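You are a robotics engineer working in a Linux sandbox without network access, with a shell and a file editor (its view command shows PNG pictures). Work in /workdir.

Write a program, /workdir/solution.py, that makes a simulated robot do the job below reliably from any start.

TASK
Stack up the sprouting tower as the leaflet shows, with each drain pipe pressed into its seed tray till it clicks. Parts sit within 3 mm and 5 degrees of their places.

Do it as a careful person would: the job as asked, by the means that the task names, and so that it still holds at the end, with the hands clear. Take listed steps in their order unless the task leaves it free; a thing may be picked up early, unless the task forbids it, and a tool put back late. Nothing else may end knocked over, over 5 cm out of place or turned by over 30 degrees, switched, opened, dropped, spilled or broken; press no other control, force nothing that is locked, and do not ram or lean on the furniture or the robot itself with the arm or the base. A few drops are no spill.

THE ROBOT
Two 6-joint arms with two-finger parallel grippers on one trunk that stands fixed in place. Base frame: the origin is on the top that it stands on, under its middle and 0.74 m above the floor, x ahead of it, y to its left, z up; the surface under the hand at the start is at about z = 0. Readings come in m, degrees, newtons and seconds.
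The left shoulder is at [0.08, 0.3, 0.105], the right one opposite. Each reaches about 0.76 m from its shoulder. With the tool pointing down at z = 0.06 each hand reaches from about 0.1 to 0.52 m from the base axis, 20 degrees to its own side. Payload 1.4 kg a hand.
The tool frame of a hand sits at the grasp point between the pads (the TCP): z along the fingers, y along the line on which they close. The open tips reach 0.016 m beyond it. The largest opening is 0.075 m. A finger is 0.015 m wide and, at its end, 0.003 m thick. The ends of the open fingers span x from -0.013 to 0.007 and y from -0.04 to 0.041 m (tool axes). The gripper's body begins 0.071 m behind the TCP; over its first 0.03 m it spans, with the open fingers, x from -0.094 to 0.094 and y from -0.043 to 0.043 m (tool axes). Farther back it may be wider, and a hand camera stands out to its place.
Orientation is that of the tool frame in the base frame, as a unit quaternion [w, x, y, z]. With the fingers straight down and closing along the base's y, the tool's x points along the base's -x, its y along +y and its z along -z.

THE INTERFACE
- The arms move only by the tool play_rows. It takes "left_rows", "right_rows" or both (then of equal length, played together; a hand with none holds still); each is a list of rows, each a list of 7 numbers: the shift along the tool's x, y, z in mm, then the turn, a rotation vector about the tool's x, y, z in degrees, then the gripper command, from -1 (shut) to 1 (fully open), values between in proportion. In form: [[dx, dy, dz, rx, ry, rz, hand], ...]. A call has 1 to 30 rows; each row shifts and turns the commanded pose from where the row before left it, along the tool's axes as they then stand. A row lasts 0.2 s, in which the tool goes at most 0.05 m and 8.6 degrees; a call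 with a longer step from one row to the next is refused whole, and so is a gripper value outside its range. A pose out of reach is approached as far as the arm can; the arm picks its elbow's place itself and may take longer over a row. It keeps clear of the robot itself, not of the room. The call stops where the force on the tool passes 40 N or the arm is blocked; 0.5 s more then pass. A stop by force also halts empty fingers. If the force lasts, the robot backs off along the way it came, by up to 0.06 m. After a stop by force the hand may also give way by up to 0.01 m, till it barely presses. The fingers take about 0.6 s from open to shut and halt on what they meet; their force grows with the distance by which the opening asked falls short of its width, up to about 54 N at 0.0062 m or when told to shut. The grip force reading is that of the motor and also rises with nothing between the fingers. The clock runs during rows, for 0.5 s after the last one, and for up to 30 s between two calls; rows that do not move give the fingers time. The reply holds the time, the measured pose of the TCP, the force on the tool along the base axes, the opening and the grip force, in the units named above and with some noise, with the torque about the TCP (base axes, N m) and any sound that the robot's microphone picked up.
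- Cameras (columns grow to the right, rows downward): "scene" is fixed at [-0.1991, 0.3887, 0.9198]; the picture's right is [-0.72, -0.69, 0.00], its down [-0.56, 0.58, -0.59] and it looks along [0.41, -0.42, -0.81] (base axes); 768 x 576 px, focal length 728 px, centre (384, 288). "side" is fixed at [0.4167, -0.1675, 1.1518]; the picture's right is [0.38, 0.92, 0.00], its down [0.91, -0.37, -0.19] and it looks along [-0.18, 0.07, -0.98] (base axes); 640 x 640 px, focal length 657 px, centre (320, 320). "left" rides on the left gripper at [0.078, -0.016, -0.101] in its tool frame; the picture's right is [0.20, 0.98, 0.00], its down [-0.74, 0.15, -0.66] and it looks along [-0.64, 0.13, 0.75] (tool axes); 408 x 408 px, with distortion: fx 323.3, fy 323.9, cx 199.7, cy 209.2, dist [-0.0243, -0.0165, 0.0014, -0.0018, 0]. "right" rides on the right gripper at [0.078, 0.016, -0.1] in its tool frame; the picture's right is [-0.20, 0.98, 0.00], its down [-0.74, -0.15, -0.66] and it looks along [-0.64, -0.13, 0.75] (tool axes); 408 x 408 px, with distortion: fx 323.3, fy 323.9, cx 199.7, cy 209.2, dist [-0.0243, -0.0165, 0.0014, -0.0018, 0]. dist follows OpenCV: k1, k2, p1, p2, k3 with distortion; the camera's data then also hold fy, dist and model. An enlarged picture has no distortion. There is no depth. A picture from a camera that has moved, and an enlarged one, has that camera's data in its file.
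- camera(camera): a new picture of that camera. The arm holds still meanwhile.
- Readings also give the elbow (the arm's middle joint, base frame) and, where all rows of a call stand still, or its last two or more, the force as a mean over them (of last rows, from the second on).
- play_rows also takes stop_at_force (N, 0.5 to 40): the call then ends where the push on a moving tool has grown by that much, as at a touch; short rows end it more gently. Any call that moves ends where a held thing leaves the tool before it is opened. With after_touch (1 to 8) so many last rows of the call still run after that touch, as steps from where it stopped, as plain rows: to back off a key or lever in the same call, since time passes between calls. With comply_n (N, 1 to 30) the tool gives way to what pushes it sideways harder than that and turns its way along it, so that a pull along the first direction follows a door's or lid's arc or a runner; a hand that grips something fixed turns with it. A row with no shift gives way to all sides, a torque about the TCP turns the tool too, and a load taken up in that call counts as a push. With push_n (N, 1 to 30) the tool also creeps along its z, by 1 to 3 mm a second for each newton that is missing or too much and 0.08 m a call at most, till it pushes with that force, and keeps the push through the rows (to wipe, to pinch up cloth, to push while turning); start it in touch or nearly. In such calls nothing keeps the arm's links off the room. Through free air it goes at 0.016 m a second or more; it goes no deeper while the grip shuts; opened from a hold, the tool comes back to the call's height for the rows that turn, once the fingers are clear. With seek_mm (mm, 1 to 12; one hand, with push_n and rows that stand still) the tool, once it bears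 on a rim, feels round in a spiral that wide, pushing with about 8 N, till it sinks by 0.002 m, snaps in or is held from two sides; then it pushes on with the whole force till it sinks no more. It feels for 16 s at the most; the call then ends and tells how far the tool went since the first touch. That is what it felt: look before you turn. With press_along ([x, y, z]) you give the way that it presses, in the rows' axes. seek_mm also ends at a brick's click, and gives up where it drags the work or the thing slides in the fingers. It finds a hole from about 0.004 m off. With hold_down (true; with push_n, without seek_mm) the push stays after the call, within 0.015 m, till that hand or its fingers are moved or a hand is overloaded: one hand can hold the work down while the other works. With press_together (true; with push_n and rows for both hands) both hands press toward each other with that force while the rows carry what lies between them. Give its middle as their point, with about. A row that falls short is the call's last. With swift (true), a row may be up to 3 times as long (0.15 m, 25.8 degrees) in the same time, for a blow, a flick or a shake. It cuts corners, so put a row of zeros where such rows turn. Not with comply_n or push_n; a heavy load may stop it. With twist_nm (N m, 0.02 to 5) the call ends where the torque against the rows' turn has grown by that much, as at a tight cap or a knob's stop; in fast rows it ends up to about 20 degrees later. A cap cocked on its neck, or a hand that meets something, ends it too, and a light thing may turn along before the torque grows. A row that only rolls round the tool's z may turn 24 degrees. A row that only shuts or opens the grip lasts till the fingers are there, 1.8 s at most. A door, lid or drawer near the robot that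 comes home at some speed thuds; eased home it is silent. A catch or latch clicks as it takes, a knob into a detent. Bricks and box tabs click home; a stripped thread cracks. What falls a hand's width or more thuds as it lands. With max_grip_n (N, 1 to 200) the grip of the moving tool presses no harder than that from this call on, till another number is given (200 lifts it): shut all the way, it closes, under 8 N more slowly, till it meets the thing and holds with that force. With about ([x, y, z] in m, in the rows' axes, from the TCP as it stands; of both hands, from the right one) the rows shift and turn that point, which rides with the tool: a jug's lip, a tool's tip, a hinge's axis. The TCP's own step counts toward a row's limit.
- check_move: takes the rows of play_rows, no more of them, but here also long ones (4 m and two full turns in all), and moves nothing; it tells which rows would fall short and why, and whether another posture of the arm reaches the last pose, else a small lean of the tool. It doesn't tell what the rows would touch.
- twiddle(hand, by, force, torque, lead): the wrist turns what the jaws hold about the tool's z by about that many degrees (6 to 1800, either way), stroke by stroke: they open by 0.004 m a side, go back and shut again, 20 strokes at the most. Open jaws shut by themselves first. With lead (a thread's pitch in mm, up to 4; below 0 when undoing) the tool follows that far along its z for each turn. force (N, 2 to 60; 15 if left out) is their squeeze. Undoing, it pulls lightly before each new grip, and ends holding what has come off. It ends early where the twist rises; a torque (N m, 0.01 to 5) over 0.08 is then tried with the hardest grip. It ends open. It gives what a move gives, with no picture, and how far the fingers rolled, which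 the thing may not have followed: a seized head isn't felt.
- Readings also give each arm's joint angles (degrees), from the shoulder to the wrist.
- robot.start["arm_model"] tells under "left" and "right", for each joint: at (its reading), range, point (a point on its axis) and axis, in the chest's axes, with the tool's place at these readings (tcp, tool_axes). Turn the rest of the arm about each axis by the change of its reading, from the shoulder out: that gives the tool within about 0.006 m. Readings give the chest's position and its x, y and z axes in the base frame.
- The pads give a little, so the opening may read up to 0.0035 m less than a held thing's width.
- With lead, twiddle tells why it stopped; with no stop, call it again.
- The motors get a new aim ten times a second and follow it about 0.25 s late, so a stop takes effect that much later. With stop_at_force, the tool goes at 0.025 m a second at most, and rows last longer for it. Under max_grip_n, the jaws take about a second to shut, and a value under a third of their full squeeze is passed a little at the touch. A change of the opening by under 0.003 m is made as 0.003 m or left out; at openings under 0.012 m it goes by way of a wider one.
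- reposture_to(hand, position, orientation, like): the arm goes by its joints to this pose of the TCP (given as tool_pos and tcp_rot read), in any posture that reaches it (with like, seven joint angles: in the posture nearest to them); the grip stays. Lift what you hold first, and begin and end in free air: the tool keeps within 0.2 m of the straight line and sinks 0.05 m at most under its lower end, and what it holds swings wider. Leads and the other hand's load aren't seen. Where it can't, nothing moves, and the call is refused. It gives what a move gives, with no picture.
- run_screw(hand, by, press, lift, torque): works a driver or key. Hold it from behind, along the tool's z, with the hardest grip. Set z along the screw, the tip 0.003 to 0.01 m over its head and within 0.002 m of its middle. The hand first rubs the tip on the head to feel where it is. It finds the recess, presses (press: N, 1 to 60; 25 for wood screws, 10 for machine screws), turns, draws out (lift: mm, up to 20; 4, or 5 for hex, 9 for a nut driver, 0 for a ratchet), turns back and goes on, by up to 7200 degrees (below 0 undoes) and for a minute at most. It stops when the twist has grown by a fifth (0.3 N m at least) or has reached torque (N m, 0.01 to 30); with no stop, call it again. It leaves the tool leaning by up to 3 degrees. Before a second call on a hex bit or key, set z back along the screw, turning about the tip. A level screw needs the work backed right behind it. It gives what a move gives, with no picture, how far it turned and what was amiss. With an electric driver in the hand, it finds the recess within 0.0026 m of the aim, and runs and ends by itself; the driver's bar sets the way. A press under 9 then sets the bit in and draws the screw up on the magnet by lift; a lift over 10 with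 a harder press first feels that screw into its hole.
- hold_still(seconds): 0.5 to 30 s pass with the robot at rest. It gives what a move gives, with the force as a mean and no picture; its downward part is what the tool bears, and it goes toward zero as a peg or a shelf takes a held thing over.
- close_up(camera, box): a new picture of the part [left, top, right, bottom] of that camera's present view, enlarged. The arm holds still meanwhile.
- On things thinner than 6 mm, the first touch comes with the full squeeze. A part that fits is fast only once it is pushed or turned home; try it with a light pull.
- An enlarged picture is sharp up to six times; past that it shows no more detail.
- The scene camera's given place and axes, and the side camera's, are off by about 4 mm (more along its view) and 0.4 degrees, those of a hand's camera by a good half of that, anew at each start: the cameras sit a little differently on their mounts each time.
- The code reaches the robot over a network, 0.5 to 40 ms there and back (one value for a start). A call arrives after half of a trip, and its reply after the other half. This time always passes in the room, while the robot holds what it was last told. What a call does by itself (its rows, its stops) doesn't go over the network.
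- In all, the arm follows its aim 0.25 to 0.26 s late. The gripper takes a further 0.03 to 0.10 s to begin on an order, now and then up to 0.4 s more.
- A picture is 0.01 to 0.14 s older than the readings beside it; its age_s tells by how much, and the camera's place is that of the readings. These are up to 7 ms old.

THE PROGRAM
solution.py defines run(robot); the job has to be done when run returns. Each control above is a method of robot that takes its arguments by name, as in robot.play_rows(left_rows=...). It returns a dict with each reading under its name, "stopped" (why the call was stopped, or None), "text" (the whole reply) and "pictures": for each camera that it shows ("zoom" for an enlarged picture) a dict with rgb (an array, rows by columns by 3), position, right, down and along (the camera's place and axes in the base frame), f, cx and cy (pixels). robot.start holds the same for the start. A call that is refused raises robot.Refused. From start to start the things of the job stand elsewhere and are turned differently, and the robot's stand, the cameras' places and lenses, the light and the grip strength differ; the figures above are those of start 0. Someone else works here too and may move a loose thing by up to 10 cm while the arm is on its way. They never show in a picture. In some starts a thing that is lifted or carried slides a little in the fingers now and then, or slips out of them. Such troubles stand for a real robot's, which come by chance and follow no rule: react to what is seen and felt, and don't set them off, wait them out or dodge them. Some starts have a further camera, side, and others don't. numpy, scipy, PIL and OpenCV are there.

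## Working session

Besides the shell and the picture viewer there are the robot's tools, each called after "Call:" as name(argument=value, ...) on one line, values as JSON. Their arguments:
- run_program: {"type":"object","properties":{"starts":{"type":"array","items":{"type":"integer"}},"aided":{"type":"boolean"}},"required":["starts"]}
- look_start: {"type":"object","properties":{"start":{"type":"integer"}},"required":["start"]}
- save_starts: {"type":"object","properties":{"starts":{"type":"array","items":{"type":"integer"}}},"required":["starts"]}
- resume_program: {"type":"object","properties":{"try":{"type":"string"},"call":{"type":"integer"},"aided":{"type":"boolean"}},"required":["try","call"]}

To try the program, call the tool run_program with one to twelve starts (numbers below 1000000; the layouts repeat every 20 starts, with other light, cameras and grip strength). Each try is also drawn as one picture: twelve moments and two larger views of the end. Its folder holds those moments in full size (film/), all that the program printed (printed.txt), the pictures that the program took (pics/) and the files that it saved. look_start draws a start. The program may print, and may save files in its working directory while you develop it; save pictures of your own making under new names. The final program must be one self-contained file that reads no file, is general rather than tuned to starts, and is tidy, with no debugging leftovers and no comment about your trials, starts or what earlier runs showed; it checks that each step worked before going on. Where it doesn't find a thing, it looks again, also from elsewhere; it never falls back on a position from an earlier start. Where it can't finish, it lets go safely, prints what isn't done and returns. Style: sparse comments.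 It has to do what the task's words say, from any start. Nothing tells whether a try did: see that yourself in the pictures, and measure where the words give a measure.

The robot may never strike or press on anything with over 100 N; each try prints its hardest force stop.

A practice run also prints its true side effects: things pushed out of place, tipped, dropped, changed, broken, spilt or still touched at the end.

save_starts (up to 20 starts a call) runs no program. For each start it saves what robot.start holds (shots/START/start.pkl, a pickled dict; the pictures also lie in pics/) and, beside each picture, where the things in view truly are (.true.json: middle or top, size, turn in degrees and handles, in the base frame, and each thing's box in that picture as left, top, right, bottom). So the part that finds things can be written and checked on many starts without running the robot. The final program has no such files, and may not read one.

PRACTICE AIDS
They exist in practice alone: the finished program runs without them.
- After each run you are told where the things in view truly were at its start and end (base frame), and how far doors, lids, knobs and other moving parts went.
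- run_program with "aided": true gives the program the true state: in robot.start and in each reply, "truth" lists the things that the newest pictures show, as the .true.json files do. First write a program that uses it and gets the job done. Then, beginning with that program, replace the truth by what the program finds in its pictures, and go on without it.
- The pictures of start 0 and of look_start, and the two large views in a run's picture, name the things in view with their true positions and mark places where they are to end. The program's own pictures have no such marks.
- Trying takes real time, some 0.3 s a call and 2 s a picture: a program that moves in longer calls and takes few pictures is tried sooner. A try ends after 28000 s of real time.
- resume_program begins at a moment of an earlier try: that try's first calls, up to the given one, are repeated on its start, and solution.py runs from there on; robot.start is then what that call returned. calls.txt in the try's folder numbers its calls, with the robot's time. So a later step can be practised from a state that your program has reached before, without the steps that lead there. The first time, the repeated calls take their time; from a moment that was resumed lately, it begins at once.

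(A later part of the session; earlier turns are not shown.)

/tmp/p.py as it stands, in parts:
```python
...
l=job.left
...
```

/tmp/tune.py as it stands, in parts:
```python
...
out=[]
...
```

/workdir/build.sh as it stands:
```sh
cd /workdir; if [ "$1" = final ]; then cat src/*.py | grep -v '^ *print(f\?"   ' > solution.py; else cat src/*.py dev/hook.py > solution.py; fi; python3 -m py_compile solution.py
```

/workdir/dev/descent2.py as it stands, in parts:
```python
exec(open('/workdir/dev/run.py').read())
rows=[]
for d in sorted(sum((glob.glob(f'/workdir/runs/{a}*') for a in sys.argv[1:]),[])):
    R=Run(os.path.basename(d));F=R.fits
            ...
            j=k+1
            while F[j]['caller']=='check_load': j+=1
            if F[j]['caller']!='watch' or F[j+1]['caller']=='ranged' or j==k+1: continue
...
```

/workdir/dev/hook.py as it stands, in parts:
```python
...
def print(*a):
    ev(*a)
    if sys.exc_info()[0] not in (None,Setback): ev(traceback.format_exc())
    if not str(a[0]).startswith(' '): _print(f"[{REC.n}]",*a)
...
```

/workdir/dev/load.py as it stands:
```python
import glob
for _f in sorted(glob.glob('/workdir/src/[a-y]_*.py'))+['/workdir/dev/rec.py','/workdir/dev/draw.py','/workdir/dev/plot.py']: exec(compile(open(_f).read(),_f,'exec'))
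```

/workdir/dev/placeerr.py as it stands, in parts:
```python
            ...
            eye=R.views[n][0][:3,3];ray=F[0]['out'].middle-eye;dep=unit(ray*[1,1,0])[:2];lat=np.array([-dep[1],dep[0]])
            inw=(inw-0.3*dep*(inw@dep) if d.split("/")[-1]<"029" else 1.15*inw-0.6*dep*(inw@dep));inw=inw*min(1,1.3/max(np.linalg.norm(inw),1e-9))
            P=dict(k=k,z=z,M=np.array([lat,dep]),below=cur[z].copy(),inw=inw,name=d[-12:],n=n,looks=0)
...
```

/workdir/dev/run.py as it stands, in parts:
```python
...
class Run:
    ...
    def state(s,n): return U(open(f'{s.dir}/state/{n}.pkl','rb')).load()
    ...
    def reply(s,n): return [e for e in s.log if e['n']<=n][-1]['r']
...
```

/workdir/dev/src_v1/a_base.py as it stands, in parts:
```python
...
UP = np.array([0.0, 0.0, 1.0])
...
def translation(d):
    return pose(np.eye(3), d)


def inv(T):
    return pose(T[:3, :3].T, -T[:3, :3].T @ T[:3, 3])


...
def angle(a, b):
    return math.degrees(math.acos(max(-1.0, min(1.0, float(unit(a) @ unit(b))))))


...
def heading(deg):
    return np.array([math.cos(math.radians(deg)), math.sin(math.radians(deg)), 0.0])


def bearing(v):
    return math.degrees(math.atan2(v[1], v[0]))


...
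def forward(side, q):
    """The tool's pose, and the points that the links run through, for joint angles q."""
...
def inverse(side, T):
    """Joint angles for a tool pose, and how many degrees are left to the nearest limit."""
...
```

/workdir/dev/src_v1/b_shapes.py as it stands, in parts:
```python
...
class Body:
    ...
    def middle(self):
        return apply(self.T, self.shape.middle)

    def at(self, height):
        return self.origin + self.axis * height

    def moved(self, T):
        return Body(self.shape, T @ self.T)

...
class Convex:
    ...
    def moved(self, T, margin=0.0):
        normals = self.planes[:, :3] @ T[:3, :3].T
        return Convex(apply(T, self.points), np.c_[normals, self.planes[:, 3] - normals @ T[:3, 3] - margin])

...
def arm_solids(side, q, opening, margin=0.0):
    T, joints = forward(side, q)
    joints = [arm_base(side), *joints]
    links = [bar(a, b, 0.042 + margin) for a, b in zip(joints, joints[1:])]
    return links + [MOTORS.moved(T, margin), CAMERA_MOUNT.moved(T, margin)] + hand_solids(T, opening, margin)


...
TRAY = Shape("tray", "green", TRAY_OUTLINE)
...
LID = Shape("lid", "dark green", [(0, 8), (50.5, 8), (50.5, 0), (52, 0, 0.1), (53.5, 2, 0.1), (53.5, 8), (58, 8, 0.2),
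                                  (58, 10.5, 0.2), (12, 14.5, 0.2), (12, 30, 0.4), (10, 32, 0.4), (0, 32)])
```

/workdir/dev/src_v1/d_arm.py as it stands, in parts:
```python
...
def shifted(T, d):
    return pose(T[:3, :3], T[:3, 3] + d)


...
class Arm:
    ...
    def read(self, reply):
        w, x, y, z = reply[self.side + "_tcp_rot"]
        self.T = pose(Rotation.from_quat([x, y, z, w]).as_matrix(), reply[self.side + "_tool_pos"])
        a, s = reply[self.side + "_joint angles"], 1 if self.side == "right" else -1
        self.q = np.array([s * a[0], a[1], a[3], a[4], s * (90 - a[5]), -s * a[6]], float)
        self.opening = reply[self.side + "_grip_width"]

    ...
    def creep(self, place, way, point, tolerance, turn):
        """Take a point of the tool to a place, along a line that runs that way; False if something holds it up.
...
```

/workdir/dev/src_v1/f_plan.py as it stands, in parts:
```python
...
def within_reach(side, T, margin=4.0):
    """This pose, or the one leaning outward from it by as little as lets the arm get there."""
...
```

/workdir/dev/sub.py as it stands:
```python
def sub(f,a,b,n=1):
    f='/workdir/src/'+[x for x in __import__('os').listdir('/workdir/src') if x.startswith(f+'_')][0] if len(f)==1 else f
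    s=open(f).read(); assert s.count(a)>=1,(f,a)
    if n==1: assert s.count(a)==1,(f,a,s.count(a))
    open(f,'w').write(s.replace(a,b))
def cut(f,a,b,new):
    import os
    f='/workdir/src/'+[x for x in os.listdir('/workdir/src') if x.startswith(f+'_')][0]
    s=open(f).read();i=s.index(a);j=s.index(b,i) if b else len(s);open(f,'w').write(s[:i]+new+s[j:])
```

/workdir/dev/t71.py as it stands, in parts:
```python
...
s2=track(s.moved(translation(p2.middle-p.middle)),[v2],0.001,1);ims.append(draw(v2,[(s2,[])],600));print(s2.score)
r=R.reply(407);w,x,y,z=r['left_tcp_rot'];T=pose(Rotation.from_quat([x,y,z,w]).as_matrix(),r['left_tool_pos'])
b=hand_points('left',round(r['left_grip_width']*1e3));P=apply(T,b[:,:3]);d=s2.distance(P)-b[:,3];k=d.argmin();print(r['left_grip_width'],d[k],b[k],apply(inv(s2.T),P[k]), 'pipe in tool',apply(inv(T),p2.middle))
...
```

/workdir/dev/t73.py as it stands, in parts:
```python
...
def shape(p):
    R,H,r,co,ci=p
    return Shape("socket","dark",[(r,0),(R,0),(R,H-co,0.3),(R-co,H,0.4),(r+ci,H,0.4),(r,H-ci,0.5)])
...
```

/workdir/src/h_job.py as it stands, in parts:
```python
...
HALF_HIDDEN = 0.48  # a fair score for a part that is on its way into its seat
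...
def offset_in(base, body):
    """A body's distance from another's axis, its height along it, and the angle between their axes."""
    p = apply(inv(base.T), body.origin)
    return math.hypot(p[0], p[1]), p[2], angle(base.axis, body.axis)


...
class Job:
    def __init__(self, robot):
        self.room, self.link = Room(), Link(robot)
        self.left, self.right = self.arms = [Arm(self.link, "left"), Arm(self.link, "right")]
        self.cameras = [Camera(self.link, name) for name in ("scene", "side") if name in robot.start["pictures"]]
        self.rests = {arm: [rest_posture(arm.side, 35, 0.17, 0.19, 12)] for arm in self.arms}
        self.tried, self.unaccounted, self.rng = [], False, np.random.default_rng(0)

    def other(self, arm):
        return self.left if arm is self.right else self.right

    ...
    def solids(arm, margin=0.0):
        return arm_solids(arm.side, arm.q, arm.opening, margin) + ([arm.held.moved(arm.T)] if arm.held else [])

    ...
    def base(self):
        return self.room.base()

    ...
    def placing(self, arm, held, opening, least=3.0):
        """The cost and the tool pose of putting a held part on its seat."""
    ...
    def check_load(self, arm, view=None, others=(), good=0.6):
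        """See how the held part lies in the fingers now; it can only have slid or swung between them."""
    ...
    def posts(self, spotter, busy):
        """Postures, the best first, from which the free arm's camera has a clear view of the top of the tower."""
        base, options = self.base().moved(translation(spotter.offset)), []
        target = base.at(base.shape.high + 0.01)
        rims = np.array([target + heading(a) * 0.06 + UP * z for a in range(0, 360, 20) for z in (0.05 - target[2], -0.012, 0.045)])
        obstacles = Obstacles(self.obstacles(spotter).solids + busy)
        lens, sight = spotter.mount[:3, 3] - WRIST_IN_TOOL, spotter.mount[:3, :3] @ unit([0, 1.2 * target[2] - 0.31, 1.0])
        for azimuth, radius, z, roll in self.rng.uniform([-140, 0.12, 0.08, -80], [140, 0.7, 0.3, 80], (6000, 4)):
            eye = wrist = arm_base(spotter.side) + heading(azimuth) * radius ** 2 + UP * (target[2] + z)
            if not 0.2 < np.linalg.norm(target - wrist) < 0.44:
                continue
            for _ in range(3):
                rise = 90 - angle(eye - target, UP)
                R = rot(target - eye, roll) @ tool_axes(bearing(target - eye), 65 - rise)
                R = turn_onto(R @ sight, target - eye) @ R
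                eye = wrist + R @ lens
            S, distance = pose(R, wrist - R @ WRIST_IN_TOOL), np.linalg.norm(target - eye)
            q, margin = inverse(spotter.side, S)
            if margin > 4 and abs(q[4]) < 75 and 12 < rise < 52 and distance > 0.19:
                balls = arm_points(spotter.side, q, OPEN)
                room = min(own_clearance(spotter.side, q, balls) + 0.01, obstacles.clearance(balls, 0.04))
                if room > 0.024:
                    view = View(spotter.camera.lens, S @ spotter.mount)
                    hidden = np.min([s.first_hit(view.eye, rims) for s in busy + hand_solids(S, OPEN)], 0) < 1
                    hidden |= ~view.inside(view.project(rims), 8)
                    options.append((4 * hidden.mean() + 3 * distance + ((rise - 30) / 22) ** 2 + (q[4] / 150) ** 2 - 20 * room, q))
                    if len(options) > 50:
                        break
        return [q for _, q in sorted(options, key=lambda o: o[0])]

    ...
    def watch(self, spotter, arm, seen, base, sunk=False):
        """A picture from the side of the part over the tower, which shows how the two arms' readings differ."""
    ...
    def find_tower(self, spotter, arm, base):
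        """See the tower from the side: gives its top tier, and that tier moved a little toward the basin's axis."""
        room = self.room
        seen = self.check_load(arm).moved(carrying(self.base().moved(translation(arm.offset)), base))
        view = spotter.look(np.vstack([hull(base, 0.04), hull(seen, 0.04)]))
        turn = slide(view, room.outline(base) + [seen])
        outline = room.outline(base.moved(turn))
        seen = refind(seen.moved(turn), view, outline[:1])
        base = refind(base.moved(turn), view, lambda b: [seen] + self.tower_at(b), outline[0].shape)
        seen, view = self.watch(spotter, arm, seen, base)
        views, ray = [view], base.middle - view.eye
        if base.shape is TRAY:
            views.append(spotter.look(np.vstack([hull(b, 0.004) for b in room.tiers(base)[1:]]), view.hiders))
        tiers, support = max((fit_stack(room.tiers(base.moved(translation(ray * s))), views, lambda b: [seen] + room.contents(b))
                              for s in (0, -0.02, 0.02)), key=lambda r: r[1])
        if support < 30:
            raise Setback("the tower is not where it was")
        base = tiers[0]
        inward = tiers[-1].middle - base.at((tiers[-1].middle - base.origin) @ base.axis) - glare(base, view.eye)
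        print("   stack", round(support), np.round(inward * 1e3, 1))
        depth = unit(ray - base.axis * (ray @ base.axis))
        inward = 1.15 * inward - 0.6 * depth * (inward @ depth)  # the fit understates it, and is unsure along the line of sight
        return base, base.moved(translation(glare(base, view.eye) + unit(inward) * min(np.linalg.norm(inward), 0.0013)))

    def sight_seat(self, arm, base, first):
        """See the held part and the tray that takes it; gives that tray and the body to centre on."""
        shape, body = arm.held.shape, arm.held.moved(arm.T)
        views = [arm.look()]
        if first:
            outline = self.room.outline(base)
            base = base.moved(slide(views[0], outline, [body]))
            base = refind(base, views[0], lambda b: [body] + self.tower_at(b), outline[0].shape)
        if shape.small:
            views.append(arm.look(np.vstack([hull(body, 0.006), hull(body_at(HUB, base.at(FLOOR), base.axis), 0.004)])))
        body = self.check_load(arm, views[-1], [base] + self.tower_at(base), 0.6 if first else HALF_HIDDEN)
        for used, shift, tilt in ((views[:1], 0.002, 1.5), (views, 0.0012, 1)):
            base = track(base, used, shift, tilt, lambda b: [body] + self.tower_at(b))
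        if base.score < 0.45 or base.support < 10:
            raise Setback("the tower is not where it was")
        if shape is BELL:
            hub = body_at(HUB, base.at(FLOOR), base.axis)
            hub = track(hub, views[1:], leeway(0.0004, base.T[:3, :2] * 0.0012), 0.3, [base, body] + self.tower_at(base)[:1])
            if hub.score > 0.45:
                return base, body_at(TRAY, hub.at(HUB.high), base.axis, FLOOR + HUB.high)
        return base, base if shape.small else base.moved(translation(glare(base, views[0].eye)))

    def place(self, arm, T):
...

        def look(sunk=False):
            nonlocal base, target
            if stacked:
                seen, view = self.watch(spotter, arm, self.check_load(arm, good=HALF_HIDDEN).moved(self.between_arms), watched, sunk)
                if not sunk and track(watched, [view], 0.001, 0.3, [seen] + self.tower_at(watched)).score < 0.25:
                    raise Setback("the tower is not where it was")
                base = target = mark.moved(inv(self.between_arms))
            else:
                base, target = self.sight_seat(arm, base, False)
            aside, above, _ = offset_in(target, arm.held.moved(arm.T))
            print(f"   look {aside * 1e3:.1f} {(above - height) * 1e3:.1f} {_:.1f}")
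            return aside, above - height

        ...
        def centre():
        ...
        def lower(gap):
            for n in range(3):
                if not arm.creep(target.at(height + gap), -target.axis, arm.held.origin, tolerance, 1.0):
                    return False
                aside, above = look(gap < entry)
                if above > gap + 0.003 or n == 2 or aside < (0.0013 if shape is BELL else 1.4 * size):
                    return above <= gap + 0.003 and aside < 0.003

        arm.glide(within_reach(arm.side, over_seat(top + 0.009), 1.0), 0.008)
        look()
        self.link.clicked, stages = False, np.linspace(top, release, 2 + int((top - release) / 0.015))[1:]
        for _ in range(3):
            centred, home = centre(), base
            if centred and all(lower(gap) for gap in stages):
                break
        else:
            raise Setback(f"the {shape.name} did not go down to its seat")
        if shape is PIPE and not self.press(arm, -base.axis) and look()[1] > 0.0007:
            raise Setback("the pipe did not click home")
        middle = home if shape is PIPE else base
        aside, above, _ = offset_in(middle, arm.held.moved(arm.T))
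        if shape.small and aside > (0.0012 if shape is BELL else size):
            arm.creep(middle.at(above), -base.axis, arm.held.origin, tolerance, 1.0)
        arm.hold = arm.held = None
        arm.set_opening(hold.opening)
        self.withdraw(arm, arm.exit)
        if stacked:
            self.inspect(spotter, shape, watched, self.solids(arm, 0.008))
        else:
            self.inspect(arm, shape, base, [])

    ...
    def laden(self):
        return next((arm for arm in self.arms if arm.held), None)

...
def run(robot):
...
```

```bash
cd /workdir; cat > dev/descent3.py <<'E'
exec(open('/workdir/dev/run.py').read())
import collections
rows=collections.defaultdict(list)
for d in sorted(sum((glob.glob(f'/workdir/runs/{a}*') for a in sys.argv[1:]),[])):
    R=Run(os.path.basename(d));F=R.fits;prev=None;held=None
    for k,f in enumerate(F):
        if f['caller']=='check_load': held=f['out']
        if f['caller']=='inspect': prev=None
        if f['caller']=='sight_seat' and f['out'].shape is TRAY and not (F[k+1]['caller']=='sight_seat' and F[k+1]['out'].shape is TRAY):
            b=f['out']
            if prev and prev[1].shape is held.shape:
                dz=(held.origin-prev[1].origin)[2]
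                if -0.018<dz<-0.005 and angle(held.axis,prev[1].axis)<3.5:
                    ax=prev[0].axis;h=offset_in(b,held)[1]
                    side='L' if np.linalg.norm(np.array(R.reply(f['n'][0])['left_tool_pos'])-held.origin)<0.06 else 'R'
                    delta=(b.at(h)-prev[0].at(h));delta-=ax*(delta@ax)
                    rows[held.shape.name,side].append((*(delta*1e3)[:2],*((UP-ax)*dz*1e3)[:2]))
            prev=(b,held)
for k in sorted(rows):
    A=np.array(rows[k]);print(k,len(A),'delta',A[:,:2].mean(0).round(2),A[:,:2].std(0).round(2),'pred',A[:,2:].std(0).round(2),[(np.polyfit(A[:,2+j],A[:,j],1).round(2),np.corrcoef(A[:,2+j],A[:,j])[0,1].round(2)) for j in (0,1)],'resid',(A[:,:2]-A[:,2:]).std(0).round(2))
E
python3 dev/descent3.py 027 029
```

```text
('bell', 'R') 206 delta [-0.13  0.12] [0.49 0.54] pred [0.3  0.23] [(array([ 0.81, -0.19]), np.float64(0.51)), (array([0.88, 0.14]), np.float64(0.38))] resid [0.42 0.5 ]
('mesh', 'R') 263 delta [ 0.01 -0.01] [0.55 0.48] pred [0.5  0.37] [(array([ 0.83, -0.12]), np.float64(0.76)), (array([0.66, 0.01]), np.float64(0.5))] resid [0.37 0.43]
('pipe', 'R') 138 delta [-0.15  0.13] [0.46 0.54] pred [0.32 0.24] [(array([ 0.64, -0.22]), np.float64(0.45)), (array([1.03, 0.17]), np.float64(0.46))] resid [0.43 0.48]
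```

```bash
cd /workdir; cat > /tmp/e.py <<'E'
import sys; sys.path.insert(0,'/workdir/dev')
from sub import *
sub('h','''        def look(sunk=False):
            nonlocal base, target
            if stacked:
                seen, view = self.watch(spotter, arm, self.check_load(arm, good=HALF_HIDDEN).moved(self.between_arms), watched, sunk)
''','''        def drift(fall):
            """How the tower seems to shift as the hand sinks, since the wrist's readings are askew."""
            return translation((base.axis - UP) * fall)

        def look(sunk=False, shift=np.eye(4)):
            nonlocal base, target
            if stacked:
                seen = self.check_load(arm, good=HALF_HIDDEN).moved(self.between_arms @ inv(shift))
                seen, view = self.watch(spotter, arm, seen, watched, sunk)
''')
sub('h','''                base, target = self.sight_seat(arm, base, False)
''','''                base, target = self.sight_seat(arm, base.moved(shift), False)
''')
sub('h','''                if not arm.creep(target.at(height + gap), -target.axis, arm.held.origin, tolerance, 1.0):
                    return False
                aside, above = look(gap < entry)
''','''                shift = drift(offset_in(target, arm.held.moved(arm.T))[1] - height - gap)
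                if not arm.creep(target.moved(shift).at(height + gap), -UP, arm.held.origin, tolerance, 1.0):
                    return False
                aside, above = look(gap < entry, shift)
''')
sub('h','''            centred, home = centre(), base
''','''            centred, home = centre(), base.moved(drift(top))
''')
sub('h','''            arm.creep(middle.at(above), -base.axis, arm.held.origin, tolerance, 1.0)
''','''            arm.creep(middle.at(above), -UP, arm.held.origin, tolerance, 1.0)
''')
sub('h','''        inward = 1.15 * inward - 0.6 * depth * (inward @ depth)  # the fit understates it, and is unsure along the line of sight
''','''        inward = 1.25 * inward - 0.9 * depth * (inward @ depth)  # the fit understates it, and is unsure along the line of sight
        self.watched_along = depth
''')
sub('h','''        """Postures, the best first, from which the free arm's camera has a clear view of the top of the tower."""
''','''        """Postures, the best first, from which the free arm's camera has a clear and fresh view of the top of the tower."""
''')
sub('h','''                    options.append((4 * hidden.mean() + 3 * distance + ((rise - 30) / 22) ** 2 + (q[4] / 150) ** 2 - 20 * room, q))
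''','''                    cost = 4 * hidden.mean() + 3 * distance + ((rise - 30) / 22) ** 2 + (q[4] / 150) ** 2 - 20 * room
                    options.append((cost + 0.6 * (heading(bearing(target - eye)) @ self.watched_along) ** 2, q))
''')
sub('h','''        self.tried, self.unaccounted, self.rng = [], False, np.random.default_rng(0)
''','''        self.tried, self.unaccounted, self.rng = [], False, np.random.default_rng(0)
        self.between_arms, self.watched_along = np.eye(4), np.zeros(3)
''')
E
python3 /tmp/e.py; sh build.sh
cat > dev/posts.py <<'E'
exec(open('/workdir/dev/run.py').read())
for name in ('029_start174','029_start159','029_start157','029_start142'):
    R=Run(name);ns=[int(l.split()[-1]) for l in open(R.dir+'/events.txt') if 'CHECKPOINT place' in l];along=np.zeros(3);print(name)
    for n in ns:
        job=R.state(n);arm=job.laden()
        if arm.held.shape not in (TRAY,LID): continue
        T=job.placing(arm,arm.held,arm.hold.opening,1.2)[1];sp=job.other(arm)
        sp.camera.lens['rgb']=np.zeros((408,408,3),np.uint8)
        above=within_reach(arm.side,shifted(T,UP*0.04));arm.q=inverse(arm.side,above)[0];arm.T=above
        busy=job.solids(arm)[:-1]+arm_solids(arm.side,inverse(arm.side,T)[0],arm.opening);out=[]
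        for a in (np.zeros(3),along):
            job.watched_along=a;job.rng=np.random.default_rng(1);qs=job.posts(sp,busy)
            rays=[job.base().middle-(forward(sp.side,q)[0]@sp.mount)[:3,3] for q in qs];out.append((round(bearing(rays[0])),round(90-angle(-rays[0],UP)),round(np.linalg.norm(rays[0]),2)))
        along=heading(bearing(rays[0]));print('  ',n,out,len(qs),np.percentile([bearing(r) for r in rays],[0,25,50,75,100]).round())
E
python3 dev/posts.py
```

```text
029_start174
   74 [(-31, 41, np.float64(0.31)), (-31, 41, np.float64(0.31))] 51 [-97. -71. -49. -33. -12.]
   412 [(-93, 33, np.float64(0.36)), (-93, 33, np.float64(0.36))] 51 [-97. -69. -43. -31. -12.]
   763 [(-20, 42, np.float64(0.29)), (-20, 42, np.float64(0.29))] 51 [-105.  -70.  -44.  -31.  -12.]
   1067 [(-27, 30, np.float64(0.38)), (-79, 28, np.float64(0.34))] 51 [-93. -61. -40. -31.   3.]
029_start159
   107 [(-106, 29, np.float64(0.41)), (-106, 29, np.float64(0.41))] 51 [-122.  -89.  -66.  -51.  -34.]
   359 [(-113, 31, np.float64(0.35)), (-119, 31, np.float64(0.34))] 51 [-119.  -89.  -67.  -51.  -34.]
   675 [(-45, 39, np.float64(0.32)), (-45, 39, np.float64(0.32))] 51 [-119.  -85.  -63.  -49.  -22.]
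   981 [(-119, 31, np.float64(0.36)), (-119, 31, np.float64(0.36))] 51 [-119.  -84.  -59.  -48.  -14.]
029_start157
   69 [(-118, 27, np.float64(0.38)), (-118, 27, np.float64(0.38))] 51 [-118.  -94.  -78.  -61.  -44.]
   369 [(-106, 35, np.float64(0.37)), (-55, 26, np.float64(0.39))] 51 [-115.  -86.  -72.  -60.  -40.]
   629 [(-78, 24, np.float64(0.35)), (-98, 28, np.float64(0.35))] 51 [-115.  -85.  -67.  -59.  -42.]
   1014 [(-63, 35, np.float64(0.35)), (1, 31, np.float64(0.32))] 51 [-115.  -82.  -62.  -53.    1.]
029_start142
   121 [(-40, 36, np.float64(0.31)), (-40, 36, np.float64(0.31))] 51 [-128.  -81.  -64.  -48.  -24.]
   393 [(-91, 29, np.float64(0.37)), (-91, 29, np.float64(0.37))] 51 [-107.  -84.  -62.  -44.  -26.]
   707 [(-95, 31, np.float64(0.36)), (-95, 31, np.float64(0.36))] 51 [-107.  -83.  -57.  -44.  -26.]
   1018 [(-64, 31, np.float64(0.31)), (-41, 36, np.float64(0.34))] 51 [-101.  -81.  -52.  -42.  -27.]
```

```bash
cd /workdir; sed -i 's/options.append((cost + 0.6 \* (heading/options.append((cost + (heading/' src/h_job.py; grep -n "watched_along" src/h_job.py; sh build.sh; sed -i 's/else 1.15\*inw-0.6\*dep\*(inw@dep))/else 1.15*inw-0.6*dep*(inw@dep) if d.split("\/")[-1]<"030" else 1.25*inw-0.9*dep*(inw@dep))/' dev/placeerr.py
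```

```text
59:        self.between_arms, self.watched_along = np.eye(4), np.zeros(3)
575:                    options.append((cost + (heading(bearing(target - eye)) @ self.watched_along) ** 2, q))
625:        self.watched_along = depth
```

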